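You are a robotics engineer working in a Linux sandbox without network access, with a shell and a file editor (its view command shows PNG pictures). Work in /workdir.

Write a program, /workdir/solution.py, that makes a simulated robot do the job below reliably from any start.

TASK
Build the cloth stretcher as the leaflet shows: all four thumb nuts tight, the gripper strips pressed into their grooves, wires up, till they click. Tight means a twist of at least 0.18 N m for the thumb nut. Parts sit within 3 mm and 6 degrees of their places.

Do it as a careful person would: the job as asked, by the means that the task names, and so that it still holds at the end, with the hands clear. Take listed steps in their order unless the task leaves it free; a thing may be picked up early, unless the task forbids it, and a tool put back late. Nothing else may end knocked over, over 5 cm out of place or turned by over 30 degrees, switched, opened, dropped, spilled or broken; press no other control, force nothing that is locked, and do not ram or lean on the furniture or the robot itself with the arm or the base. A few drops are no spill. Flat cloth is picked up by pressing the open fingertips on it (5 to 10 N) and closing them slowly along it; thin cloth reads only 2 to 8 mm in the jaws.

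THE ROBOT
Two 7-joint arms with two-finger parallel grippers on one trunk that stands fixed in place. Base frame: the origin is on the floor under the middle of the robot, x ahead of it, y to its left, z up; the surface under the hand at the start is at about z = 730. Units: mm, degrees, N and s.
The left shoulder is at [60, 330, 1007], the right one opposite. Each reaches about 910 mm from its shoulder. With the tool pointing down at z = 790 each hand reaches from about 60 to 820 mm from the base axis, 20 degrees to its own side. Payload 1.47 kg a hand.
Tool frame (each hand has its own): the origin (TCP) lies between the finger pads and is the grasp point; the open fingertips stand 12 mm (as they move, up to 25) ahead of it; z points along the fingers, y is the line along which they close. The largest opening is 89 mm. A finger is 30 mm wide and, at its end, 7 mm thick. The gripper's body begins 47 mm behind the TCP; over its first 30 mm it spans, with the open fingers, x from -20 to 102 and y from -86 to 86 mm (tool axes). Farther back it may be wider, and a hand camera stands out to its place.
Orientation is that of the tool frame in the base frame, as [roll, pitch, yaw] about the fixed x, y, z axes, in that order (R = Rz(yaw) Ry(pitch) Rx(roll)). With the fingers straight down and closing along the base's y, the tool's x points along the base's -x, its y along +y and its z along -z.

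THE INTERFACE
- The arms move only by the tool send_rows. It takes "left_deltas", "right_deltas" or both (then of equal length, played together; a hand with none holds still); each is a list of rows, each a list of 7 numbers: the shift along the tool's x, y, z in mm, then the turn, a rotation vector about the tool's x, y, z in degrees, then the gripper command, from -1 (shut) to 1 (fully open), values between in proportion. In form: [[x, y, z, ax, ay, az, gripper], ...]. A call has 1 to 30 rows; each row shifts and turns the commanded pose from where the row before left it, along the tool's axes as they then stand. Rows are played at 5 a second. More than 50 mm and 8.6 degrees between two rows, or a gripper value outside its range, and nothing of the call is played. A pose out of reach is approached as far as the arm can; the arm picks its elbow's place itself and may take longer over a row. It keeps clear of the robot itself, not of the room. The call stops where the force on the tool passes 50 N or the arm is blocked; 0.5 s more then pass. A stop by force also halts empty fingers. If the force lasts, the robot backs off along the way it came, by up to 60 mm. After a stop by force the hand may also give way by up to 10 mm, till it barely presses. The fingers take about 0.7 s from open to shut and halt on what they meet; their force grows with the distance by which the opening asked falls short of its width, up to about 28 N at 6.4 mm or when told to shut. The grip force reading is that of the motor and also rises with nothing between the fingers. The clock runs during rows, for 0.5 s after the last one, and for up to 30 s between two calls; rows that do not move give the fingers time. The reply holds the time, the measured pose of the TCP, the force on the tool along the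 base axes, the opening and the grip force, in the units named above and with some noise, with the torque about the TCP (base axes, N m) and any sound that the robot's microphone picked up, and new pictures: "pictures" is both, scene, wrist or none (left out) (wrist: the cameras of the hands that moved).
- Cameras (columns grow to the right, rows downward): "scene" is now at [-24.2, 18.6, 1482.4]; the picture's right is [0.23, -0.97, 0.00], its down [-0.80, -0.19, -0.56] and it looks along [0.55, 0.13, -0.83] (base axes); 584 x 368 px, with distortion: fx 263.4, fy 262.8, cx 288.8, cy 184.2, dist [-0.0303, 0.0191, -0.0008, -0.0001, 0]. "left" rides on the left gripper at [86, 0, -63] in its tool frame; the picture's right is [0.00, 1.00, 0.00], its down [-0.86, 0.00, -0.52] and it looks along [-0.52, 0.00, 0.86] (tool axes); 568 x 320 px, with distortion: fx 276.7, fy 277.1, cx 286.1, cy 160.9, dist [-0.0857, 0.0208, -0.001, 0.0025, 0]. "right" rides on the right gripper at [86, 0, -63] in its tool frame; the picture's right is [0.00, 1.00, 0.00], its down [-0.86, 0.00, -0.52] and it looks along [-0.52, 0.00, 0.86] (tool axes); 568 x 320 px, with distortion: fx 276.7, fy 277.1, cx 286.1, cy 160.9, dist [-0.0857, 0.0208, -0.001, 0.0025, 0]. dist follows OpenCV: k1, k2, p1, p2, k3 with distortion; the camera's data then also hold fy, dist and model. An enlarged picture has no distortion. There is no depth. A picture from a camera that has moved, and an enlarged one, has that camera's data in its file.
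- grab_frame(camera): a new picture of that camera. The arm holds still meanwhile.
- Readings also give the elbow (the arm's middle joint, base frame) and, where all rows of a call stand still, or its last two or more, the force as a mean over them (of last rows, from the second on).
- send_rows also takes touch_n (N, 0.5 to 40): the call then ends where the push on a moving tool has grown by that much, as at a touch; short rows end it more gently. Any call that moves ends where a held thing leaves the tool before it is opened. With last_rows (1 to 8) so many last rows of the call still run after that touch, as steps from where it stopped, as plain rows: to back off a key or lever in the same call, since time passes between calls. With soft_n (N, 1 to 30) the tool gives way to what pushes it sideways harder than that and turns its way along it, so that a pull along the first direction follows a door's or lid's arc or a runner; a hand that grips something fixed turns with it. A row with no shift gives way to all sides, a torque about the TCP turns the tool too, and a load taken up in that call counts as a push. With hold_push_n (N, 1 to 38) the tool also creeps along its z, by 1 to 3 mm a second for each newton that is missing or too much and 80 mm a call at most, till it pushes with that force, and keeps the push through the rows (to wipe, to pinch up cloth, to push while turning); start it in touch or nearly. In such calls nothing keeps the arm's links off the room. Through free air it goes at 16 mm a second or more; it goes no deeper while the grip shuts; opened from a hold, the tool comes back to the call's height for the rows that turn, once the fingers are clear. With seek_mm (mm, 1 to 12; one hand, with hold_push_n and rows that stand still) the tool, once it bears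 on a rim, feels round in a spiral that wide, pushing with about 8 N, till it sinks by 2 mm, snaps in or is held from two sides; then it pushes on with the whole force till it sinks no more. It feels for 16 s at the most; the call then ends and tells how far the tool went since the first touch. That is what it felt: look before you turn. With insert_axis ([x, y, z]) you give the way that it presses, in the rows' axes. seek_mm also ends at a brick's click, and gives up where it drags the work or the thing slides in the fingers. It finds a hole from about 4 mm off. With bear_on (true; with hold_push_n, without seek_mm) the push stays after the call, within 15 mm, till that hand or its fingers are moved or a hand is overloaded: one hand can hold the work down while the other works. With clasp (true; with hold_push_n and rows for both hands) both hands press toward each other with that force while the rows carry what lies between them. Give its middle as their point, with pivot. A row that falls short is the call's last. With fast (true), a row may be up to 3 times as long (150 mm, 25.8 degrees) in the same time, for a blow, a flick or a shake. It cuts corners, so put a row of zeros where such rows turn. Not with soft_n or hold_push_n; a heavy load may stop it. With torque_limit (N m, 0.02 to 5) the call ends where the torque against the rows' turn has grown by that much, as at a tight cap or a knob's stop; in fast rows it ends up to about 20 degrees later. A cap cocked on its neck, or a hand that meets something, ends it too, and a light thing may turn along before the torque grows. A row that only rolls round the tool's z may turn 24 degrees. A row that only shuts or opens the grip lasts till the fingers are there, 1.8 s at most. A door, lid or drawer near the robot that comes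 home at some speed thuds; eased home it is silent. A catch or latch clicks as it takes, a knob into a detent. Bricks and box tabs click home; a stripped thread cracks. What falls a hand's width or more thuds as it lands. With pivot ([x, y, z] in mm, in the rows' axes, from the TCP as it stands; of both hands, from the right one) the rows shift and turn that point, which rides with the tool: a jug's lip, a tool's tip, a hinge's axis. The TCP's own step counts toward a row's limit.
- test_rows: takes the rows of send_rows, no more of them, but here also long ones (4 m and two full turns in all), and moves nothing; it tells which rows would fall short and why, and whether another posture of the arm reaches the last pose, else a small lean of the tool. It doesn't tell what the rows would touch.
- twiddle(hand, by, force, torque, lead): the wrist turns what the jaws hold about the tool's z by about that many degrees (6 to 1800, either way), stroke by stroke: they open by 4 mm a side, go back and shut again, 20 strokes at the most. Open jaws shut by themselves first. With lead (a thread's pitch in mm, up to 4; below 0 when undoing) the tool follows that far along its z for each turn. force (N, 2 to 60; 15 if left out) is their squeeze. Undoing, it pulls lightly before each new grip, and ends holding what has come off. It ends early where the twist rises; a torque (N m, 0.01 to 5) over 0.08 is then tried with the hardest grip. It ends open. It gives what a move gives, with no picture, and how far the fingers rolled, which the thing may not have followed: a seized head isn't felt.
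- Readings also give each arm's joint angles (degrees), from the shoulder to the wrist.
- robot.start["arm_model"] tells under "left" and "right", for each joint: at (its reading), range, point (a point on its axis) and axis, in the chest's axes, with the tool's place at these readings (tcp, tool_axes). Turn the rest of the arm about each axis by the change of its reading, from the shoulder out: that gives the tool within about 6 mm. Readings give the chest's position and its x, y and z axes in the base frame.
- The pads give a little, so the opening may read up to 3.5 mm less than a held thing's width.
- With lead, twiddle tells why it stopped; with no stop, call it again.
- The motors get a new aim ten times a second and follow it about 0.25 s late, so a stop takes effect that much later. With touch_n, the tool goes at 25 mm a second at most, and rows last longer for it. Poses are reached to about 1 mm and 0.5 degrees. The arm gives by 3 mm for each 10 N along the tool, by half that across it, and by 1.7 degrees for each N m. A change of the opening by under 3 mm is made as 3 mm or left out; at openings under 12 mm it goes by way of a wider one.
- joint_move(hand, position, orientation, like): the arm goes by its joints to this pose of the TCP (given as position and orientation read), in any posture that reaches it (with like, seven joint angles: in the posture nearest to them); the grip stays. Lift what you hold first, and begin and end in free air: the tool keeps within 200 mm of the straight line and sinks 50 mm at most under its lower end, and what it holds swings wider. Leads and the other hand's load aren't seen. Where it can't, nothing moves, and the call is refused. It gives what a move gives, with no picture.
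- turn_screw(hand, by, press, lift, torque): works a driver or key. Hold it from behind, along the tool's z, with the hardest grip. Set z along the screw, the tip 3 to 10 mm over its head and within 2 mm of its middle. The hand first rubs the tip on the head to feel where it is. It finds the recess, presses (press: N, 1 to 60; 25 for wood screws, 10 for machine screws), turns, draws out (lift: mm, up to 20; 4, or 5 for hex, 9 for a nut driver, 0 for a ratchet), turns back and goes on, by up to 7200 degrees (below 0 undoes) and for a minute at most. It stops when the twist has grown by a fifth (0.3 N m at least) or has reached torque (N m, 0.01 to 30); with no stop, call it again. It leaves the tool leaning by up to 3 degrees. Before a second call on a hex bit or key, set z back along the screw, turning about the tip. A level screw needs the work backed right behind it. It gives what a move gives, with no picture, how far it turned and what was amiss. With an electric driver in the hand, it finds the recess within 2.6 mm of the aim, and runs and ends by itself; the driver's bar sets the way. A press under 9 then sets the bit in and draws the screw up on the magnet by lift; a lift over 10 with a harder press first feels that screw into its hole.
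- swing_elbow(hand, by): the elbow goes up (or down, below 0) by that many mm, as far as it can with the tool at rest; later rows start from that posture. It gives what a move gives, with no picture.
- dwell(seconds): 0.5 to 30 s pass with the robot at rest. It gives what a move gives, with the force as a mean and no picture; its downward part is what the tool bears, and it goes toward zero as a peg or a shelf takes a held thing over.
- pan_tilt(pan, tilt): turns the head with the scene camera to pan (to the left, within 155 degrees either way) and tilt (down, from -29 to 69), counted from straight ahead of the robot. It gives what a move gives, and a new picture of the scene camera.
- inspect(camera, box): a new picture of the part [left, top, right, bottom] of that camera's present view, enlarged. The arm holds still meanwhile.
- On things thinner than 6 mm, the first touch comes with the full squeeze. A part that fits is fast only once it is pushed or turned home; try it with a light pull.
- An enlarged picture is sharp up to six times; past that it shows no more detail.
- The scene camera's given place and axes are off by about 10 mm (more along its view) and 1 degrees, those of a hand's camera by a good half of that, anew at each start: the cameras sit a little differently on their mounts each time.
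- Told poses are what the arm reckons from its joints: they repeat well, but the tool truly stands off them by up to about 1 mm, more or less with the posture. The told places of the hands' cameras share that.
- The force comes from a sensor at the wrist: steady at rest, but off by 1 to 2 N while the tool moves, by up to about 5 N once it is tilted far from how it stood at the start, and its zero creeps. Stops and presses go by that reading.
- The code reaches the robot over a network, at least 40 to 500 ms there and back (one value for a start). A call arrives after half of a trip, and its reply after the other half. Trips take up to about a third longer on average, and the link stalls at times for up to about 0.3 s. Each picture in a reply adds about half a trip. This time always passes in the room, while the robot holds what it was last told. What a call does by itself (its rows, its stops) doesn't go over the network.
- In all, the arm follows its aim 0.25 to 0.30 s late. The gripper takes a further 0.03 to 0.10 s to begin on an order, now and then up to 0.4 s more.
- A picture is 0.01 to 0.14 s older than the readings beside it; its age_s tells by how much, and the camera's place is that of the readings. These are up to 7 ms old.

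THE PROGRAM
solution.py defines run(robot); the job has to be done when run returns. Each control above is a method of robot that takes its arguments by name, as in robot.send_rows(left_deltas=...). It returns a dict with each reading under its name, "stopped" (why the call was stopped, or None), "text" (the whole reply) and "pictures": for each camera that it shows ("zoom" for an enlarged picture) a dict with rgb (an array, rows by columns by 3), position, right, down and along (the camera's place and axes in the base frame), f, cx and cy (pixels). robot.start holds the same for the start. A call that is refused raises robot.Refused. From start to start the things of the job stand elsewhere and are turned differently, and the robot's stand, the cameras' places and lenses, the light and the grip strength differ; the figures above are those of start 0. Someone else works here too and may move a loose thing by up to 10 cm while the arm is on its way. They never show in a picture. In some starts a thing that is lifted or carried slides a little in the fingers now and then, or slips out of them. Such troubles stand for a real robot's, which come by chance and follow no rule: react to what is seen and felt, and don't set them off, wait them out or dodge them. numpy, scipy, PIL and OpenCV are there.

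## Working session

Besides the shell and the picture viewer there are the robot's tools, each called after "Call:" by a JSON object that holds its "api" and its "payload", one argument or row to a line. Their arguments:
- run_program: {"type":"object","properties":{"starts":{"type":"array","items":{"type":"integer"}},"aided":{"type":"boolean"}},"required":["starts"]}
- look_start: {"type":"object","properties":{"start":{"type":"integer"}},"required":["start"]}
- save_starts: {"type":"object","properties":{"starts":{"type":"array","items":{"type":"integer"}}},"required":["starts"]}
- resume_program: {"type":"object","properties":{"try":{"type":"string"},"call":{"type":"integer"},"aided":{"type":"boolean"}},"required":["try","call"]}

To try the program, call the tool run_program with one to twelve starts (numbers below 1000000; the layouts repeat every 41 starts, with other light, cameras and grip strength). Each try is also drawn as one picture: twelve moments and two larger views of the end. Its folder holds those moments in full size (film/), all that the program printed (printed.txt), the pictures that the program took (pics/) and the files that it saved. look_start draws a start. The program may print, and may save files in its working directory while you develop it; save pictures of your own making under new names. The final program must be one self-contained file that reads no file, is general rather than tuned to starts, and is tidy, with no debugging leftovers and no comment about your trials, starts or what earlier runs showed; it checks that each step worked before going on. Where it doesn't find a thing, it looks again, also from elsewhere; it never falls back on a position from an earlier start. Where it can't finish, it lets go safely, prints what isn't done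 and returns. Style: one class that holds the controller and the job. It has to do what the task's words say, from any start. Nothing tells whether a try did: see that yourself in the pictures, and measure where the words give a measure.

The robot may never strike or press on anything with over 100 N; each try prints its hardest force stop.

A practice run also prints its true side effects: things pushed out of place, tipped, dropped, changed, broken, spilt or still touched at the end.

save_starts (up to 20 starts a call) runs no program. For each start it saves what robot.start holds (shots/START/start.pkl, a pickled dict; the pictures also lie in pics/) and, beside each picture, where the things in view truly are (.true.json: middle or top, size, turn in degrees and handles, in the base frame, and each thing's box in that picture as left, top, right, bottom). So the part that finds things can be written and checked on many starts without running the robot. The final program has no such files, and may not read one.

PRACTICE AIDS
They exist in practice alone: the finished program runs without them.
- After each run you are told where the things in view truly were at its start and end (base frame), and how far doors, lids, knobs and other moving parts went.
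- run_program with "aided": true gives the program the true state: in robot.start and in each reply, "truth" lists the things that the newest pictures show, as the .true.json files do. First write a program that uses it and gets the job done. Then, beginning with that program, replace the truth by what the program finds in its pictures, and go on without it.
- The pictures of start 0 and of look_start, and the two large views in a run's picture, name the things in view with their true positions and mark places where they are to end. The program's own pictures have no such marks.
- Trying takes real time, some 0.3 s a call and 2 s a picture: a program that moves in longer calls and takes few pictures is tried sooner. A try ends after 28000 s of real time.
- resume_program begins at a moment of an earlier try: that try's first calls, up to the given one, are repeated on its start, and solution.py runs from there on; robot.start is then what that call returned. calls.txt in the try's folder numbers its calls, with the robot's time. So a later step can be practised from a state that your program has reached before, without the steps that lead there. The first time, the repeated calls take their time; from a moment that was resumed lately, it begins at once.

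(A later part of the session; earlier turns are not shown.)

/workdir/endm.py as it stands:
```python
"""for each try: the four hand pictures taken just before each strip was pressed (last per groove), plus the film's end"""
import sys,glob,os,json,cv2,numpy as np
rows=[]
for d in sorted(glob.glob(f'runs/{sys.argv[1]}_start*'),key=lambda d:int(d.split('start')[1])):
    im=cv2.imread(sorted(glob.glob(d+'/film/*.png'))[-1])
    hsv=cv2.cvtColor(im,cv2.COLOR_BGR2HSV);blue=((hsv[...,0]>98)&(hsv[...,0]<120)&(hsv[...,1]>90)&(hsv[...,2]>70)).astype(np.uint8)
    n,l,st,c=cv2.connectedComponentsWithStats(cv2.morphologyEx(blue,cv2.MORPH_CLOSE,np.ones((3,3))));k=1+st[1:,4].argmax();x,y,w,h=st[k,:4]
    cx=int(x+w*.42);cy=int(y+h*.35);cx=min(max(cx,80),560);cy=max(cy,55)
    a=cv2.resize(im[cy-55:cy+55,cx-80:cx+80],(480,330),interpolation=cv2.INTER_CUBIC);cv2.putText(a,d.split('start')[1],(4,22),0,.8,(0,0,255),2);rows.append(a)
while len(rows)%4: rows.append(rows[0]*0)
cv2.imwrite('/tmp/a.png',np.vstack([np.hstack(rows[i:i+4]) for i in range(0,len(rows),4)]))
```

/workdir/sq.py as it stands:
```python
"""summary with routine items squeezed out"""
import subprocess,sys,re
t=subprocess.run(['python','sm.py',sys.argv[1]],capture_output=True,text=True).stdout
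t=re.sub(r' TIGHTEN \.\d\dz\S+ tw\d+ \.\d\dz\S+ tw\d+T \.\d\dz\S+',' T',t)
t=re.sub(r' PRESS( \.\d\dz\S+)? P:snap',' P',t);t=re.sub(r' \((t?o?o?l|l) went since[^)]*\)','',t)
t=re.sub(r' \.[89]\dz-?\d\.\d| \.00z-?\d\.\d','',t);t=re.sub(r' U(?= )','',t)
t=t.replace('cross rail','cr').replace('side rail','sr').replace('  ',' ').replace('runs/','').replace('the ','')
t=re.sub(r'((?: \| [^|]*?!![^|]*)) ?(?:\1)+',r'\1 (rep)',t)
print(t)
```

Call:
{"api": "run_program", "payload": {
  "starts": [251,259,260,263,264,265,266,267,268,269,270,271]
}}

```text
start 251: the program ran to its end; ended at 1617 s after 798 calls; force stops 0; side effects: none; picture: runs/045_start251/film.png
truly, at the start (base frame, mm): side cheek middle [652.0, -188.0, 788.0], turned 0.0 degrees; side cheek middle [652.0, -242.0, 788.0], turned 0.0 degrees; brace middle [652.0, 161.0, 756.0], turned 0.0 degrees; cross rail middle [870.0, 380.0, 744.0], turned 119.0 degrees; cross rail middle [697.0, 318.0, 747.0], turned -90.0 degrees; side rail middle [622.0, 318.0, 747.0], turned -90.0 degrees; side rail middle [547.0, 318.0, 747.0], turned -90.0 degrees; thumb nut middle [464.0, -234.0, 737.0], turned -110.0 degrees; thumb nut middle [909.0, -274.0, 737.0], turned -38.0 degrees; thumb nut middle [505.0, -456.0, 745.0], turned -122.0 degrees; thumb nut middle [691.0, -513.0, 737.0], turned 112.0 degrees; gripper strip middle [740.0, -298.0, 746.0], turned 0.0 degrees; gripper strip middle [740.0, -348.0, 746.0], turned 0.0 degrees; gripper strip middle [487.0, -338.0, 746.0], turned -96.0 degrees; gripper strip middle [831.0, -489.0, 738.0], turned -178.0 degrees; stretcher base middle [662.0, -10.0, 747.0], turned -90.0 degrees
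truly, at the end (base frame, mm): side cheek middle [656.0, -106.0, 796.0], turned -1.0 degrees; side cheek middle [659.0, 94.0, 796.0], turned -1.0 degrees; brace middle [658.0, -6.0, 775.0], turned 89.0 degrees; cross rail middle [758.0, -8.0, 825.0], turned 89.0 degrees; cross rail middle [558.0, -5.0, 825.0], turned -91.0 degrees; side rail middle [656.0, -106.0, 825.0], turned -1.0 degrees; side rail middle [660.0, 94.0, 825.0], turned -1.0 degrees; thumb nut middle [556.0, -104.0, 841.0], turned -97.0 degrees; thumb nut middle [759.0, 92.0, 841.0], turned 119.0 degrees; thumb nut middle [559.0, 96.0, 841.0], turned -93.0 degrees; thumb nut middle [756.0, -108.0, 841.0], turned -162.0 degrees; gripper strip middle [558.0, -5.0, 837.0], turned 89.0 degrees; gripper strip middle [660.0, 94.0, 837.0], turned -1.0 degrees; gripper strip middle [656.0, -106.0, 837.0], turned 179.0 degrees; gripper strip middle [758.0, -8.0, 837.0], turned -91.0 degrees
Trying again: the fingers did not close well on the side rail.
The stretcher is built.

start 259: the program ran to its end; ended at 2133 s after 948 calls; force stops 0; side effects: none; picture: runs/045_start259/film.png
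truly, at the start (base frame, mm): side cheek middle [652.0, -38.0, 788.0], turned 0.0 degrees; side cheek middle [652.0, -92.0, 788.0], turned 0.0 degrees; brace middle [652.0, 311.0, 756.0], turned 0.0 degrees; cross rail middle [772.0, 468.0, 747.0], turned -90.0 degrees; cross rail middle [697.0, 468.0, 747.0], turned -90.0 degrees; side rail middle [622.0, 468.0, 747.0], turned -90.0 degrees; side rail middle [547.0, 468.0, 747.0], turned -90.0 degrees; thumb nut middle [609.0, -237.0, 745.0], turned -142.0 degrees; thumb nut middle [822.0, -22.0, 745.0], turned 12.0 degrees; thumb nut middle [690.0, -308.0, 745.0], turned 157.0 degrees; thumb nut middle [594.0, -377.0, 737.0], turned -135.0 degrees; gripper strip middle [740.0, -148.0, 746.0], turned 0.0 degrees; gripper strip middle [740.0, -198.0, 746.0], turned 0.0 degrees; gripper strip middle [484.0, 93.0, 746.0], turned 114.0 degrees; gripper strip middle [564.0, -198.0, 746.0], turned 0.0 degrees; yellow t-shirt middle [665.0, -710.0, 732.0], its own corners (two of the hem, then the upper outer ends) [[483.0, -845.0, 732.0], [483.0, -576.0, 735.0], [753.0, -501.0, 733.0], [753.0, -919.0, 733.0]], the middle of its top edge [826.0, -710.0, 732.0], 100% lying open
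truly, at the end (base frame, mm): side cheek middle [662.0, 241.0, 796.0], turned -1.0 degrees; side cheek middle [658.0, 41.0, 796.0], turned -1.0 degrees; brace middle [660.0, 141.0, 775.0], turned 89.0 degrees; cross rail middle [760.0, 139.0, 825.0], turned 89.0 degrees; cross rail middle [560.0, 142.0, 825.0], turned -91.0 degrees; side rail middle [658.0, 41.0, 825.0], turned 179.0 degrees; side rail middle [662.0, 241.0, 825.0], turned -1.0 degrees; thumb nut middle [762.0, 239.0, 841.0], turned 85.0 degrees; thumb nut middle [562.0, 243.0, 841.0], turned 164.0 degrees; thumb nut middle [558.0, 43.0, 841.0], turned 180.0 degrees; thumb nut middle [758.0, 39.0, 841.0], turned 178.0 degrees; gripper strip middle [662.0, 241.0, 837.0], turned -1.0 degrees; gripper strip middle [760.0, 139.0, 837.0], turned 89.0 degrees; gripper strip middle [658.0, 41.0, 837.0], turned 179.0 degrees; gripper strip middle [560.0, 142.0, 837.0], turned 89.0 degrees
Trying again: the strip slipped out of the fingers.
Trying again: the nut slipped out of the fingers.
The stretcher is built.

start 260: the program ran to its end; ended at 1714 s after 777 calls; force stops 0; side effects: none; picture: runs/045_start260/film.png
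truly, at the start (base frame, mm): side cheek middle [502.0, -138.0, 788.0], turned 0.0 degrees; side cheek middle [502.0, -192.0, 788.0], turned 0.0 degrees; brace middle [502.0, 211.0, 756.0], turned 0.0 degrees; cross rail middle [737.0, 448.0, 739.0], turned -68.0 degrees; cross rail middle [547.0, 368.0, 747.0], turned -90.0 degrees; side rail middle [472.0, 368.0, 747.0], turned -90.0 degrees; side rail middle [372.0, 374.0, 747.0], turned -86.0 degrees; thumb nut middle [451.0, -431.0, 737.0], turned 40.0 degrees; thumb nut middle [640.0, -372.0, 745.0], turned -91.0 degrees; thumb nut middle [552.0, -331.0, 745.0], turned 90.0 degrees; thumb nut middle [440.0, -480.0, 737.0], turned -1.0 degrees; gripper strip middle [590.0, -248.0, 746.0], turned 0.0 degrees; gripper strip middle [590.0, -298.0, 746.0], turned 0.0 degrees; gripper strip middle [352.0, -263.0, 746.0], turned 88.0 degrees; gripper strip middle [319.0, -59.0, 743.0], turned 82.0 degrees; stretcher base middle [512.0, 40.0, 747.0], turned -90.0 degrees
truly, at the end (base frame, mm): side cheek middle [503.0, 142.0, 796.0], turned 1.0 degrees; side cheek middle [506.0, -57.0, 796.0], turned 1.0 degrees; brace middle [504.0, 43.0, 775.0], turned -89.0 degrees; cross rail middle [404.0, 41.0, 825.0], turned 91.0 degrees; cross rail middle [604.0, 44.0, 825.0], turned -89.0 degrees; side rail middle [502.0, 143.0, 825.0], turned 1.0 degrees; side rail middle [506.0, -57.0, 825.0], turned 1.0 degrees; thumb nut middle [406.0, -59.0, 841.0], turned 145.0 degrees; thumb nut middle [603.0, 144.0, 841.0], turned -122.0 degrees; thumb nut middle [606.0, -55.0, 841.0], turned 68.0 degrees; thumb nut middle [403.0, 141.0, 841.0], turned -35.0 degrees; gripper strip middle [506.0, -57.0, 837.0], turned 1.0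 degrees; gripper strip middle [604.0, 44.0, 837.0], turned 91.0 degrees; gripper strip middle [404.0, 41.0, 837.0], turned -89.0 degrees; gripper strip middle [502.0, 143.0, 837.0], turned -179.0 degrees; yellow t-shirt middle [515.0, -810.0, 732.0], its own corners (two of the hem, then the upper outer ends) [[333.0, -945.0, 732.0], [333.0, -676.0, 735.0], [603.0, -601.0, 733.0], [603.0, -1019.0, 733.0]], the middle of its top edge [676.0, -810.0, 732.0], 100% lying open
Trying again: the nut is no longer where it was.
The stretcher is built.

start 263: the program ran to its end; ended at 1599 s after 771 calls; force stops 0; side effects: none; picture: runs/045_start263/film.png
truly, at the start (base frame, mm): side cheek middle [652.0, -138.0, 788.0], turned 0.0 degrees; side cheek middle [652.0, -192.0, 788.0], turned 0.0 degrees; brace middle [652.0, 211.0, 756.0], turned 0.0 degrees; cross rail middle [809.0, 445.0, 747.0], turned -123.0 degrees; cross rail middle [697.0, 368.0, 747.0], turned -90.0 degrees; side rail middle [622.0, 368.0, 747.0], turned -90.0 degrees; side rail middle [547.0, 368.0, 747.0], turned -90.0 degrees; thumb nut middle [770.0, -442.0, 737.0], turned 47.0 degrees; thumb nut middle [776.0, -341.0, 745.0], turned -85.0 degrees; thumb nut middle [706.0, -468.0, 737.0], turned 143.0 degrees; thumb nut middle [478.0, -351.0, 745.0], turned 111.0 degrees; gripper strip middle [740.0, -248.0, 746.0], turned 0.0 degrees; gripper strip middle [659.0, -320.0, 746.0], turned -178.0 degrees; gripper strip middle [805.0, -383.0, 746.0], turned -3.0 degrees; gripper strip middle [613.0, -456.0, 742.0], turned 63.0 degrees; stretcher base middle [662.0, 40.0, 747.0], turned -90.0 degrees
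truly, at the end (base frame, mm): side cheek middle [652.0, -64.0, 796.0], turned -3.0 degrees; side cheek middle [663.0, 135.0, 796.0], turned -3.0 degrees; brace middle [658.0, 36.0, 775.0], turned -93.0 degrees; cross rail middle [757.0, 29.0, 825.0], turned 87.0 degrees; cross rail middle [557.0, 42.0, 825.0], turned -93.0 degrees; side rail middle [652.0, -64.0, 825.0], turned 176.0 degrees; side rail middle [664.0, 135.0, 825.0], turned -3.0 degrees; thumb nut middle [763.0, 130.0, 841.0], turned 139.0 degrees; thumb nut middle [552.0, -58.0, 841.0], turned 148.0 degrees; thumb nut middle [751.0, -70.0, 841.0], turned -134.0 degrees; thumb nut middle [563.0, 141.0, 841.0], turned 39.0 degrees; gripper strip middle [652.0, -64.0, 837.0], turned -4.0 degrees; gripper strip middle [557.0, 42.0, 837.0], turned -93.0 degrees; gripper strip middle [757.0, 29.0, 837.0], turned 87.0 degrees; gripper strip middle [664.0, 135.0, 837.0], turned -3.0 degrees
Trying again: the brace slipped out of the fingers.
The stretcher is built.

start 264: the program ran to its end; ended at 1681 s after 805 calls; force stops 0; side effects: none; picture: runs/045_start264/film.png
truly, at the start (base frame, mm): side cheek middle [502.0, -138.0, 788.0], turned 0.0 degrees; side cheek middle [502.0, -192.0, 788.0], turned 0.0 degrees; brace middle [502.0, 211.0, 756.0], turned 0.0 degrees; cross rail middle [728.0, 456.0, 744.0], turned 150.0 degrees; cross rail middle [547.0, 368.0, 747.0], turned -90.0 degrees; side rail middle [359.0, 378.0, 747.0], turned 90.0 degrees; side rail middle [419.0, 444.0, 747.0], turned -92.0 degrees; thumb nut middle [625.0, -416.0, 742.0], turned 54.0 degrees; thumb nut middle [400.0, -372.0, 745.0], turned 80.0 degrees; thumb nut middle [458.0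, -246.0, 745.0], turned 92.0 degrees; thumb nut middle [416.0, -482.0, 737.0], turned 75.0 degrees; gripper strip middle [590.0, -248.0, 746.0], turned 0.0 degrees; gripper strip middle [590.0, -298.0, 746.0], turned 0.0 degrees; gripper strip middle [823.0, -236.0, 738.0], turned -58.0 degrees; gripper strip middle [310.0, -298.0, 738.0], turned 93.0 degrees; stretcher base middle [512.0, 40.0, 747.0], turned -90.0 degrees
truly, at the end (base frame, mm): side cheek middle [512.0, 139.0, 796.0], turned 0.0 degrees; side cheek middle [510.0, -61.0, 796.0], turned 0.0 degrees; brace middle [511.0, 39.0, 775.0], turned -91.0 degrees; cross rail middle [411.0, 39.0, 825.0], turned 90.0 degrees; cross rail middle [611.0, 38.0, 825.0], turned 89.0 degrees; side rail middle [512.0, 138.0, 825.0], turned 180.0 degrees; side rail middle [511.0, -61.0, 825.0], turned 180.0 degrees; thumb nut middle [612.0, 138.0, 841.0], turned -37.0 degrees; thumb nut middle [410.0, -60.0, 841.0], turned 165.0 degrees; thumb nut middle [610.0, -61.0, 841.0], turned 161.0 degrees; thumb nut middle [412.0, 139.0, 841.0], turned 120.0 degrees; gripper strip middle [411.0, 39.0, 837.0], turned 90.0 degrees; gripper strip middle [512.0, 138.0, 837.0], turned 0.0 degrees; gripper strip middle [611.0, 38.0, 837.0], turned 89.0 degrees; gripper strip middle [511.0, -61.0, 837.0], turned 180.0 degrees; yellow t-shirt middle [515.0, -810.0, 732.0], its own corners (two of the hem, then the upper outer ends) [[333.0, -945.0, 732.0], [333.0, -676.0, 735.0], [603.0, -601.0, 733.0], [603.0, -1019.0, 733.0]], the middle of its top edge [676.0, -810.0, 732.0], 100% lying open
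Trying again: the fingers did not close well on the strip.
Trying again: the fingers did not close well on the strip.
The stretcher is built.

start 265: the program ran to its end; ended at 1894 s after 766 calls; force stops 0; side effects: none; picture: runs/045_start265/film.png
truly, at the start (base frame, mm): side cheek middle [652.0, -188.0, 788.0], turned 0.0 degrees; side cheek middle [652.0, -242.0, 788.0], turned 0.0 degrees; brace middle [652.0, 161.0, 756.0], turned 0.0 degrees; cross rail middle [772.0, 318.0, 747.0], turned -90.0 degrees; cross rail middle [697.0, 318.0, 747.0], turned -90.0 degrees; side rail middle [622.0, 318.0, 747.0], turned -90.0 degrees; side rail middle [547.0, 318.0, 747.0], turned -90.0 degrees; thumb nut middle [610.0, -508.0, 737.0], turned -60.0 degrees; thumb nut middle [598.0, -382.0, 745.0], turned -104.0 degrees; thumb nut middle [807.0, -405.0, 745.0], turned -45.0 degrees; thumb nut middle [599.0, -450.0, 745.0], turned -38.0 degrees; gripper strip middle [740.0, -298.0, 746.0], turned 0.0 degrees; gripper strip middle [740.0, -348.0, 746.0], turned 0.0 degrees; gripper strip middle [533.0, -294.0, 746.0], turned -165.0 degrees; gripper strip middle [499.0, -445.0, 746.0], turned -88.0 degrees; stretcher base middle [662.0, -10.0, 747.0], turned -90.0 degrees
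truly, at the end (base frame, mm): side cheek middle [656.0, -108.0, 796.0], turned 0.0 degrees; side cheek middle [656.0, 92.0, 796.0], turned 0.0 degrees; brace middle [656.0, -7.0, 775.0], turned -90.0 degrees; cross rail middle [756.0, -8.0, 825.0], turned -90.0 degrees; cross rail middle [556.0, -7.0, 825.0], turned 90.0 degrees; side rail middle [655.0, -108.0, 825.0], turned 179.0 degrees; side rail middle [656.0, 93.0, 825.0], turned 180.0 degrees; thumb nut middle [756.0, -108.0, 841.0], turned -8.0 degrees; thumb nut middle [556.0, 93.0, 841.0], turned 2.0 degrees; thumb nut middle [756.0, 92.0, 841.0], turned 138.0 degrees; thumb nut middle [556.0, -107.0, 841.0], turned 52.0 degrees; gripper strip middle [656.0, 93.0, 837.0], turned 0.0 degrees; gripper strip middle [756.0, -8.0, 837.0], turned 90.0 degrees; gripper strip middle [556.0, -7.0, 837.0], turned -90.0 degrees; gripper strip middle [655.0, -108.0, 837.0], turned 179.0 degrees
The stretcher is built.

start 266: the program ran to its end; ended at 2193 s after 958 calls; force stops 0; side effects: none; picture: runs/045_start266/film.png
truly, at the start (base frame, mm): side cheek middle [652.0, -88.0, 788.0], turned 0.0 degrees; side cheek middle [652.0, -142.0, 788.0], turned 0.0 degrees; brace middle [652.0, 261.0, 756.0], turned 0.0 degrees; cross rail middle [772.0, 418.0, 747.0], turned -90.0 degrees; cross rail middle [697.0, 418.0, 747.0], turned -90.0 degrees; side rail middle [622.0, 418.0, 747.0], turned -90.0 degrees; side rail middle [518.0, 507.0, 747.0], turned 101.0 degrees; thumb nut middle [736.0, -321.0, 745.0], turned 83.0 degrees; thumb nut middle [586.0, -401.0, 737.0], turned 153.0 degrees; thumb nut middle [811.0, -122.0, 745.0], turned 170.0 degrees; thumb nut middle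 [723.0, -412.0, 737.0], turned 41.0 degrees; gripper strip middle [740.0, -198.0, 746.0], turned 0.0 degrees; gripper strip middle [740.0, -248.0, 746.0], turned 0.0 degrees; gripper strip middle [490.0, -86.0, 746.0], turned -96.0 degrees; gripper strip middle [564.0, -248.0, 746.0], turned 0.0 degrees; yellow t-shirt middle [665.0, -760.0, 732.0], its own corners (two of the hem, then the upper outer ends) [[483.0, -895.0, 732.0], [483.0, -626.0, 735.0], [753.0, -551.0, 733.0], [753.0, -969.0, 733.0]], the middle of its top edge [826.0, -760.0, 732.0], 100% lying open
truly, at the end (base frame, mm): side cheek middle [654.0, -13.0, 796.0], turned -1.0 degrees; side cheek middle [659.0, 187.0, 796.0], turned -1.0 degrees; brace middle [657.0, 87.0, 775.0], turned -91.0 degrees; cross rail middle [757.0, 84.0, 825.0], turned -91.0 degrees; cross rail middle [556.0, 89.0, 825.0], turned 89.0 degrees; side rail middle [659.0, 187.0, 825.0], turned -1.0 degrees; side rail middle [654.0, -13.0, 825.0], turned -1.0 degrees; thumb nut middle [554.0, -11.0, 841.0], turned 84.0 degrees; thumb nut middle [559.0, 189.0, 841.0], turned -19.0 degrees; thumb nut middle [754.0, -15.0, 841.0], turned -63.0 degrees; thumb nut middle [759.0, 185.0, 841.0], turned -23.0 degrees; gripper strip middle [659.0, 187.0, 837.0], turned -1.0 degrees; gripper strip middle [757.0, 84.0, 837.0], turned 89.0 degrees; gripper strip middle [654.0, -13.0, 837.0], turned -1.0 degrees; gripper strip middle [556.0, 89.0, 837.0], turned 89.0 degrees
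Trying again: the brace slipped out of the fingers.
Trying again: the nut slipped out of the fingers.
Trying again: the fingers did not close well on the nut.
The stretcher is built.

start 267: the program ran to its end; ended at 1771 s after 745 calls; force stops 0; side effects: none; picture: runs/045_start267/film.png
truly, at the start (base frame, mm): side cheek middle [552.0, -138.0, 788.0], turned 0.0 degrees; side cheek middle [552.0, -192.0, 788.0], turned 0.0 degrees; brace middle [505.0, 209.0, 756.0], turned -177.0 degrees; cross rail middle [752.0, 363.0, 746.0], turned 4.0 degrees; cross rail middle [597.0, 368.0, 747.0], turned -90.0 degrees; side rail middle [479.0, 421.0, 747.0], turned 80.0 degrees; side rail middle [374.0, 428.0, 746.0], turned 93.0 degrees; thumb nut middle [858.0, -247.0, 737.0], turned 51.0 degrees; thumb nut middle [367.0, -152.0, 741.0], turned 66.0 degrees; thumb nut middle [666.0, -371.0, 745.0], turned 156.0 degrees; thumb nut middle [687.0, -451.0, 737.0], turned -66.0 degrees; gripper strip middle [640.0, -248.0, 746.0], turned 0.0 degrees; gripper strip middle [640.0, -298.0, 746.0], turned 0.0 degrees; gripper strip middle [446.0, -398.0, 746.0], turned -82.0 degrees; gripper strip middle [456.0, -301.0, 746.0], turned 0.0 degrees; stretcher base middle [562.0, 40.0, 747.0], turned -90.0 degrees
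truly, at the end (base frame, mm): side cheek middle [564.0, -60.0, 796.0], turned 0.0 degrees; side cheek middle [562.0, 140.0, 796.0], turned 0.0 degrees; brace middle [563.0, 40.0, 775.0], turned 90.0 degrees; cross rail middle [663.0, 41.0, 825.0], turned -89.0 degrees; cross rail middle [463.0, 39.0, 825.0], turned -89.0 degrees; side rail middle [564.0, -61.0, 825.0], turned 0.0 degrees; side rail middle [562.0, 140.0, 825.0], turned -179.0 degrees; thumb nut middle [662.0, 140.0, 841.0], turned 155.0 degrees; thumb nut middle [464.0, -61.0, 841.0], turned -36.0 degrees; thumb nut middle [664.0, -60.0, 841.0], turned -144.0 degrees; thumb nut middle [462.0, 139.0, 841.0], turned 48.0 degrees; gripper strip middle [463.0, 39.0, 837.0], turned 91.0 degrees; gripper strip middle [562.0, 140.0, 837.0], turned 1.0 degrees; gripper strip middle [663.0, 41.0, 837.0], turned -89.0 degrees; gripper strip middle [564.0, -61.0, 837.0], turned 0.0 degrees
The stretcher is built.

start 268: the program ran to its end; ended at 1693 s after 733 calls; force stops 0; side effects: none; picture: runs/045_start268/film.png
truly, at the start (base frame, mm): side cheek middle [502.0, -138.0, 788.0], turned 0.0 degrees; side cheek middle [502.0, -192.0, 788.0], turned 0.0 degrees; brace middle [502.0, 211.0, 756.0], turned 0.0 degrees; cross rail middle [699.0, 373.0, 745.0], turned 133.0 degrees; cross rail middle [547.0, 368.0, 747.0], turned -90.0 degrees; side rail middle [472.0, 368.0, 747.0], turned -90.0 degrees; side rail middle [360.0, 446.0, 747.0], turned 76.0 degrees; thumb nut middle [330.0, -349.0, 745.0], turned -49.0 degrees; thumb nut middle [624.0, -387.0, 745.0], turned 116.0 degrees; thumb nut middle [514.0, -471.0, 737.0], turned 169.0 degrees; thumb nut middle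 [718.0, -445.0, 737.0], turned -20.0 degrees; gripper strip middle [590.0, -248.0, 746.0], turned 0.0 degrees; gripper strip middle [590.0, -298.0, 746.0], turned 0.0 degrees; gripper strip middle [397.0, -280.0, 746.0], turned 23.0 degrees; gripper strip middle [800.0, -277.0, 738.0], turned 145.0 degrees; stretcher base middle [512.0, 40.0, 747.0], turned -90.0 degrees
truly, at the end (base frame, mm): side cheek middle [511.0, 137.0, 796.0], turned -1.0 degrees; side cheek middle [507.0, -63.0, 796.0], turned -1.0 degrees; brace middle [509.0, 37.0, 775.0], turned -91.0 degrees; cross rail middle [409.0, 38.0, 825.0], turned 89.0 degrees; cross rail middle [609.0, 35.0, 825.0], turned 89.0 degrees; side rail middle [511.0, 137.0, 825.0], turned 179.0 degrees; side rail middle [507.0, -64.0, 825.0], turned -1.0 degrees; thumb nut middle [411.0, 139.0, 841.0], turned 43.0 degrees; thumb nut middle [607.0, -65.0, 841.0], turned 82.0 degrees; thumb nut middle [407.0, -61.0, 841.0], turned 134.0 degrees; thumb nut middle [611.0, 135.0, 841.0], turned -52.0 degrees; gripper strip middle [409.0, 38.0, 837.0], turned 89.0 degrees; gripper strip middle [507.0, -64.0, 837.0], turned -1.0 degrees; gripper strip middle [511.0, 137.0, 837.0], turned -1.0 degrees; gripper strip middle [609.0, 35.0, 837.0], turned -91.0 degrees; yellow t-shirt middle [515.0, -810.0, 732.0], its own corners (two of the hem, then the upper outer ends) [[333.0, -945.0, 732.0], [333.0, -676.0, 735.0], [603.0, -601.0, 733.0], [603.0, -1019.0, 733.0]], the middle of its top edge [676.0, -810.0, 732.0], 100% lying open
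The stretcher is built.

start 269: the program ran to its end; ended at 1750 s after 811 calls; force stops 0; side effects: none; picture: runs/045_start269/film.png
truly, at the start (base frame, mm): side cheek middle [502.0, -88.0, 788.0], turned 0.0 degrees; side cheek middle [502.0, -142.0, 788.0], turned 0.0 degrees; brace middle [502.0, 261.0, 756.0], turned 0.0 degrees; cross rail middle [662.0, 444.0, 747.0], turned -75.0 degrees; cross rail middle [547.0, 418.0, 747.0], turned -90.0 degrees; side rail middle [472.0, 418.0, 747.0], turned -90.0 degrees; side rail middle [397.0, 418.0, 747.0], turned -90.0 degrees; thumb nut middle [661.0, -329.0, 745.0], turned -46.0 degrees; thumb nut middle [400.0, -358.0, 745.0], turned -175.0 degrees; thumb nut middle [608.0, -301.0, 745.0], turned -75.0 degrees; thumb nut middle [795.0, -264.0, 737.0], turned -173.0 degrees; gripper strip middle [590.0, -198.0, 746.0], turned 0.0 degrees; gripper strip middle [590.0, -248.0, 746.0], turned 0.0 degrees; gripper strip middle [421.0, -221.0, 746.0], turned 29.0 degrees; gripper strip middle [343.0, -351.0, 746.0], turned 88.0 degrees; stretcher base middle [512.0, 90.0, 747.0], turned -90.0 degrees
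truly, at the end (base frame, mm): side cheek middle [503.0, 184.0, 796.0], turned 0.0 degrees; side cheek middle [504.0, -16.0, 796.0], turned 0.0 degrees; brace middle [503.0, 84.0, 775.0], turned -90.0 degrees; cross rail middle [403.0, 83.0, 825.0], turned -89.0 degrees; cross rail middle [604.0, 85.0, 825.0], turned 90.0 degrees; side rail middle [502.0, 185.0, 825.0], turned -180.0 degrees; side rail middle [504.0, -16.0, 825.0], turned -179.0 degrees; thumb nut middle [404.0, -16.0, 841.0], turned -4.0 degrees; thumb nut middle [604.0, -15.0, 841.0], turned -153.0 degrees; thumb nut middle [403.0, 184.0, 841.0], turned 3.0 degrees; thumb nut middle [603.0, 185.0, 841.0], turned 159.0 degrees; gripper strip middle [403.0, 83.0, 837.0], turned 91.0 degrees; gripper strip middle [502.0, 185.0, 837.0], turned 0.0 degrees; gripper strip middle [504.0, -16.0, 837.0], turned 1.0 degrees; gripper strip middle [604.0, 85.0, 837.0], turned 90.0 degrees; yellow t-shirt middle [515.0, -760.0, 732.0], its own corners (two of the hem, then the upper outer ends) [[333.0, -895.0, 732.0], [333.0, -626.0, 735.0], [603.0, -551.0, 733.0], [603.0, -969.0, 733.0]], the middle of its top edge [676.0, -760.0, 732.0], 100% lying open
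Trying again: the side rail slipped out of the fingers.
Trying again: the fingers did not close well on the nut.
Trying again: no nut lies where one was seen.
The stretcher is built.

start 270: the program ran to its end; ended at 1784 s after 833 calls; force stops 0; side effects: none; picture: runs/045_start270/film.png
truly, at the start (base frame, mm): side cheek middle [502.0, -88.0, 788.0], turned 0.0 degrees; side cheek middle [502.0, -142.0, 788.0], turned 0.0 degrees; brace middle [502.0, 261.0, 756.0], turned 0.0 degrees; cross rail middle [705.0, 446.0, 745.0], turned -56.0 degrees; cross rail middle [547.0, 418.0, 747.0], turned -90.0 degrees; side rail middle [472.0, 418.0, 747.0], turned -90.0 degrees; side rail middle [397.0, 418.0, 747.0], turned -90.0 degrees; thumb nut middle [354.0, -75.0, 745.0], turned 31.0 degrees; thumb nut middle [647.0, -153.0, 745.0], turned -75.0 degrees; thumb nut middle [457.0, -438.0, 737.0], turned 78.0 degrees; thumb nut middle [658.0, -76.0, 745.0], turned -4.0 degrees; gripper strip middle [590.0, -198.0, 746.0], turned 0.0 degrees; gripper strip middle [590.0, -248.0, 746.0], turned 0.0 degrees; gripper strip middle [526.0, -335.0, 746.0], turned -63.0 degrees; gripper strip middle [309.0, -295.0, 738.0], turned 92.0 degrees; stretcher base middle [512.0, 90.0, 747.0], turned -90.0 degrees
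truly, at the end (base frame, mm): side cheek middle [515.0, 191.0, 796.0], turned -1.0 degrees; side cheek middle [510.0, -9.0, 796.0], turned -1.0 degrees; brace middle [512.0, 91.0, 775.0], turned -91.0 degrees; cross rail middle [413.0, 94.0, 825.0], turned -91.0 degrees; cross rail middle [613.0, 90.0, 825.0], turned 89.0 degrees; side rail middle [511.0, -8.0, 825.0], turned 179.0 degrees; side rail middle [515.0, 192.0, 825.0], turned 179.0 degrees; thumb nut middle [610.0, -11.0, 841.0], turned -31.0 degrees; thumb nut middle [415.0, 194.0, 841.0], turned -126.0 degrees; thumb nut middle [615.0, 189.0, 841.0], turned 53.0 degrees; thumb nut middle [410.0, -7.0, 841.0], turned -149.0 degrees; gripper strip middle [413.0, 94.0, 837.0], turned 89.0 degrees; gripper strip middle [515.0, 192.0, 837.0], turned -1.0 degrees; gripper strip middle [613.0, 90.0, 837.0], turned 89.0 degrees; gripper strip middle [511.0, -8.0, 837.0], turned -1.0 degrees; yellow t-shirt middle [515.0, -760.0, 732.0], its own corners (two of the hem, then the upper outer ends) [[333.0, -895.0, 732.0], [333.0, -626.0, 735.0], [603.0, -551.0, 733.0], [603.0, -969.0, 733.0]], the middle of its top edge [676.0, -760.0, 732.0], 100% lying open
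The stretcher is built.

start 271: the program ran to its end; ended at 1633 s after 774 calls; force stops 0; side effects: none; picture: runs/045_start271/film.png
truly, at the start (base frame, mm): side cheek middle [552.0, -138.0, 788.0], turned 0.0 degrees; side cheek middle [552.0, -192.0, 788.0], turned 0.0 degrees; brace middle [552.0, 211.0, 756.0], turned 0.0 degrees; cross rail middle [695.0, 442.0, 747.0], turned 102.0 degrees; cross rail middle [597.0, 368.0, 747.0], turned -90.0 degrees; side rail middle [522.0, 368.0, 747.0], turned -90.0 degrees; side rail middle [393.0, 442.0, 747.0], turned -90.0 degrees; thumb nut middle [367.0, -204.0, 739.0], turned -147.0 degrees; thumb nut middle [796.0, -219.0, 737.0], turned 144.0 degrees; thumb nut middle [609.0, -382.0, 745.0], turned -66.0 degrees; thumb nut middle [492.0, -333.0, 745.0], turned 9.0 degrees; gripper strip middle [640.0, -248.0, 746.0], turned 0.0 degrees; gripper strip middle [640.0, -298.0, 746.0], turned 0.0 degrees; gripper strip middle [485.0, -453.0, 743.0], turned -60.0 degrees; gripper strip middle [391.0, -323.0, 746.0], turned -91.0 degrees; stretcher base middle [562.0, 40.0, 747.0], turned -90.0 degrees
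truly, at the end (base frame, mm): side cheek middle [561.0, -60.0, 796.0], turned 0.0 degrees; side cheek middle [562.0, 140.0, 796.0], turned 0.0 degrees; brace middle [562.0, 40.0, 775.0], turned -90.0 degrees; cross rail middle [662.0, 40.0, 825.0], turned -90.0 degrees; cross rail middle [461.0, 40.0, 825.0], turned 90.0 degrees; side rail middle [561.0, -60.0, 825.0], turned 0.0 degrees; side rail middle [562.0, 140.0, 825.0], turned 180.0 degrees; thumb nut middle [662.0, 139.0, 841.0], turned -144.0 degrees; thumb nut middle [462.0, 141.0, 841.0], turned -121.0 degrees; thumb nut middle [661.0, -60.0, 841.0], turned -52.0 degrees; thumb nut middle [461.0, -59.0, 841.0], turned 28.0 degrees; gripper strip middle [561.0, -60.0, 837.0], turned 0.0 degrees; gripper strip middle [562.0, 140.0, 837.0], turned 0.0 degrees; gripper strip middle [662.0, 40.0, 837.0], turned 90.0 degrees; gripper strip middle [461.0, 40.0, 837.0], turned -90.0 degrees
Trying again: the fingers did not close well on the strip.
The stretcher is built.
```

```bash
cd /workdir && python sq.py 045 | cut -c1-900; for f in runs/045_start*/log.txt; do echo -n "$(grep -c 'pressed snap' $f) "; done; python endm.py 045
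```

```text
045_start251 ASIDE brace PD | cheek: 12 p3 p7 -0 | cheek: -0 | brace: 43 p1 SLIDE [-50. 10.] | cr: 25 p1 | cr: ASIDE cr PD 0 | sr: 5 p0 | sr: !!fingers did not close well on sr!! | sr: 19 p18 f0 | nut: 7 T | nut: 6 T | nut: 6 T | nut: ASIDE nut PD 12 p11 f6 T | strip: 2 P | strip: 1 P | strip: 2 P | strip: 3 P SLIDE [52.64 -6.85] END cpu 165.25 real 1832.09
045_start259 ASIDE brace PD ASIDE strip PD <83 stopped in row 17 (left hand): held thing left tool;> !!strip slipped out of fingers!! | cheek: 0 | cheek: 11 p9 p-0 | brace: 19 p19 f18 0 SLIDE [-55. 20.] | cr: 31 p0 | cr: 0 | sr: 0 | sr: 0 | nut: <401 heard: thud | stopped in row 6 (right hand): held thing > !!nut slipped out of fingers!! | nut: 6 T | nut: ASIDE nut <463 arm is stretched; short by 4.0 mm and 1.0 degrees)> PD ASIDE nut PD ASIDE nut PD 6 T | nut: ASIDE nut PD 11 p12 f6 T | nut: ASIDE nut PD 11 p14 f7 T | strip: 2 P | strip: 1 .79z0.2 P | strip: ASIDE strip PD 2 P | strip: ASIDE strip PD 2 P SLIDE [ 60.31 -16.29] END cpu 201.20 real 2152.05
045_start260 ASIDE brace PD | cheek: 1 | cheek: 0 | brace: 15 p15 f0 | cr: 0 | cr: 0 | sr: 0 | sr: 7 p6 f-1 | nut: !!nut is no longer where it was!! | nut: 6 T | nut: 12 p11 f6 T | nut: 6 .78z6.3 T | nut: ASIDE nut PD 10 p6 T | strip: ASIDE strip ROLL PD 5 p2 P | strip: 7 p5 f2 P | strip: 4 p1 P | strip: 6 p5 f1 P END cpu 163.09 real 1989.96
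045_start263 ASIDE brace PD | cheek: 11 p10 f-0 | cheek: 12 p11 f-1 | brace: <167 stopped in row 6 (left hand): held thing left tool; > !!brace slipped out of fingers!! | brace: 10 p0 SLIDE [-60. -15.] | cr: 1 | cr: -0 | sr: 1 | sr: 0 | nut: 11 p6 T | nut: 10 p10 f5 T | nut: 5 T | nut: ASIDE nut PD 10 .79z7.2 T | strip: 4 p2 P | strip: 5 p4 f1 P | strip: 6 p5 f1 P | strip: 5 p2 P SLIDE [53.43 18.47] END cpu 135.34 real 1830.32
045_start264 ASIDE brace PD | cheek: 6 p-0 | cheek: 0 | brace: 41 p18 p0 | cr: -0 | cr: 29 p-0 | sr: 22 p0 | sr: -0 | nut: 7 T | nut: 12 p12 f6 .79z6.6 T | nut: 6 T | nut: ASIDE nut PD 10 p6 T | strip: 4 p4 f1 P | strip: 5 p5 f1 P | strip: 2 P | strip: ASIDE strip !!fingers did not close well on strip!! (rep) | strip: 6 p1 P END cpu 159.58 real 1937.38
045_start265 ASIDE brace PD | cheek: 0 | cheek: 12 p0 | brace: 18 p17 f1 SLIDE [-50. 0.] | cr: 0 | cr: 1 | sr: 0 | sr: -0 | nut: 11 p12 f6 T | nut: 11 p6 T | nut: ASIDE nut PD 6 T | nut: 6 T | strip: 6 p4 p3 P | strip: 3 P | strip: 4 p5 f1 P | strip: 4 p2 p2 5 p5 f2 P SLIDE [46.45 0.24] END cpu 125.70 real 2043.76
045_start266 ASIDE brace PD ASIDE strip PD | cheek: 12 p10 p10 f5 -0 | cheek: 11 p9 p10 f3 p3 10 p-0 | brace: <244 stopped in row 6 (left hand): held thing left tool; > !!brace slipped out of fingers!! | brace: 15 p0 SLIDE [-80. -20.] | cr: 0 | cr: -1 | sr: -1 | sr: 9 p-0 | nut: <479 heard: thud | stopped in row 13 (right hand): held thing> !!nut slipped out of fingers!! | nut: ASIDE nut PD 10 p6 T | nut: ASIDE nut <574 stopped in row 1 (right hand): held thing left tool;> !!fingers did not close well on nut!! | nut: 9 T | nut: ASIDE nut PD 6 T | nut: ASIDE nut PD 6 T | strip: 2 P | strip: 7 p4 .75z1.0 P | strip: 4 p4 f1 P | strip: 1 PRESS P:snap SLIDE [76.31 18.27] END cpu 281.16 real 2259.52
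045_start267 ASIDE brace PD | cheek: -0 | cheek: 0 | brace: 18 p0 | cr: 0 | cr: -0 | sr: 6 p0 | sr: 9 p6 p5 f0 | nut: ASIDE nut PD 11 p6 T | nut: 11 p6 T | nut: 12 p6 T | nut: ASIDE nut PD 6 T | strip: 3 P | strip: 2 P | strip: 2 P | strip: 1 P END cpu 122.87 real 1834.58
045_start268 ASIDE brace PD | cheek: 4 p-0 | cheek: 3 p-0 | brace: 0 | cr: 0 | cr: 0 | sr: 6 p5 5 p0 | sr: 5 p0 | nut: 12 p7 T | nut: 10 p6 T | nut: 12 p7 T | nut: ASIDE nut PD 6 T | strip: 2 P | strip: 7 p6 f2 P | strip: 1 P | strip: 2 P END cpu 149.81 real 1894.88
045_start269 ASIDE brace PD | cheek: 0 | cheek: 1 | brace: 1 | cr: 1 | cr: 0 | sr: <250 stopped in row 6 (left hand): held thing left tool; > !!sr slipped out of fingers!! | sr: 1 | sr: 1 | nut: 6 T | nut: 6 T | nut: 11 p10 f6 11 p6 T | nut: ASIDE nut !!fingers did not close well on nut!! | nut: !!no nut lies where one was seen!! | nut: ASIDE nut PD 6 T | strip: 5 p5 f1 P | strip: 6 p5 f2 P | strip: 4 p5 f1 PRESS P:snap | strip: 5 p2 P END cpu 152.98 real 1924.48
045_start270 SWEEP (nut) ASIDE brace PD ASIDE nut PD | cheek: 3 p-0 | cheek: 11 p4 p-0 | brace: 1 | cr: 3 | cr: -0 | sr: 22 p-0 | sr: -0 | nut: 6 T | nut: 6 T | nut: 12 p12 f6 T | nut: ASIDE nut PD 6 T | strip: ASIDE strip ROLL PD 1 P | strip: 6 p5 f1 P | strip: 6 p4 f2 PRESS P:snap | strip: 6 p5 f2 P END cpu 214.47 real 2097.22
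045_start271 ASIDE brace PD | cheek: -0 | cheek: 0 | brace: 0 | cr: -0 | cr: -0 | sr: -1 | sr: 5 p5 6 p4 5 p4 5 p5 6 p-0 | nut: ASIDE nut PD 6 T | nut: 6 T | nut: 6 T | nut: ASIDE nut PD 5 T | strip: 2 .79z0.6 P | strip: !!fingers did not close well on strip!! | strip: 1 P | strip: 1 P | strip: 2 PRESS P:snap END cpu 133.88 real 1766.52

4 4 4 4 4 4 4 4 4 4 4 4 
```

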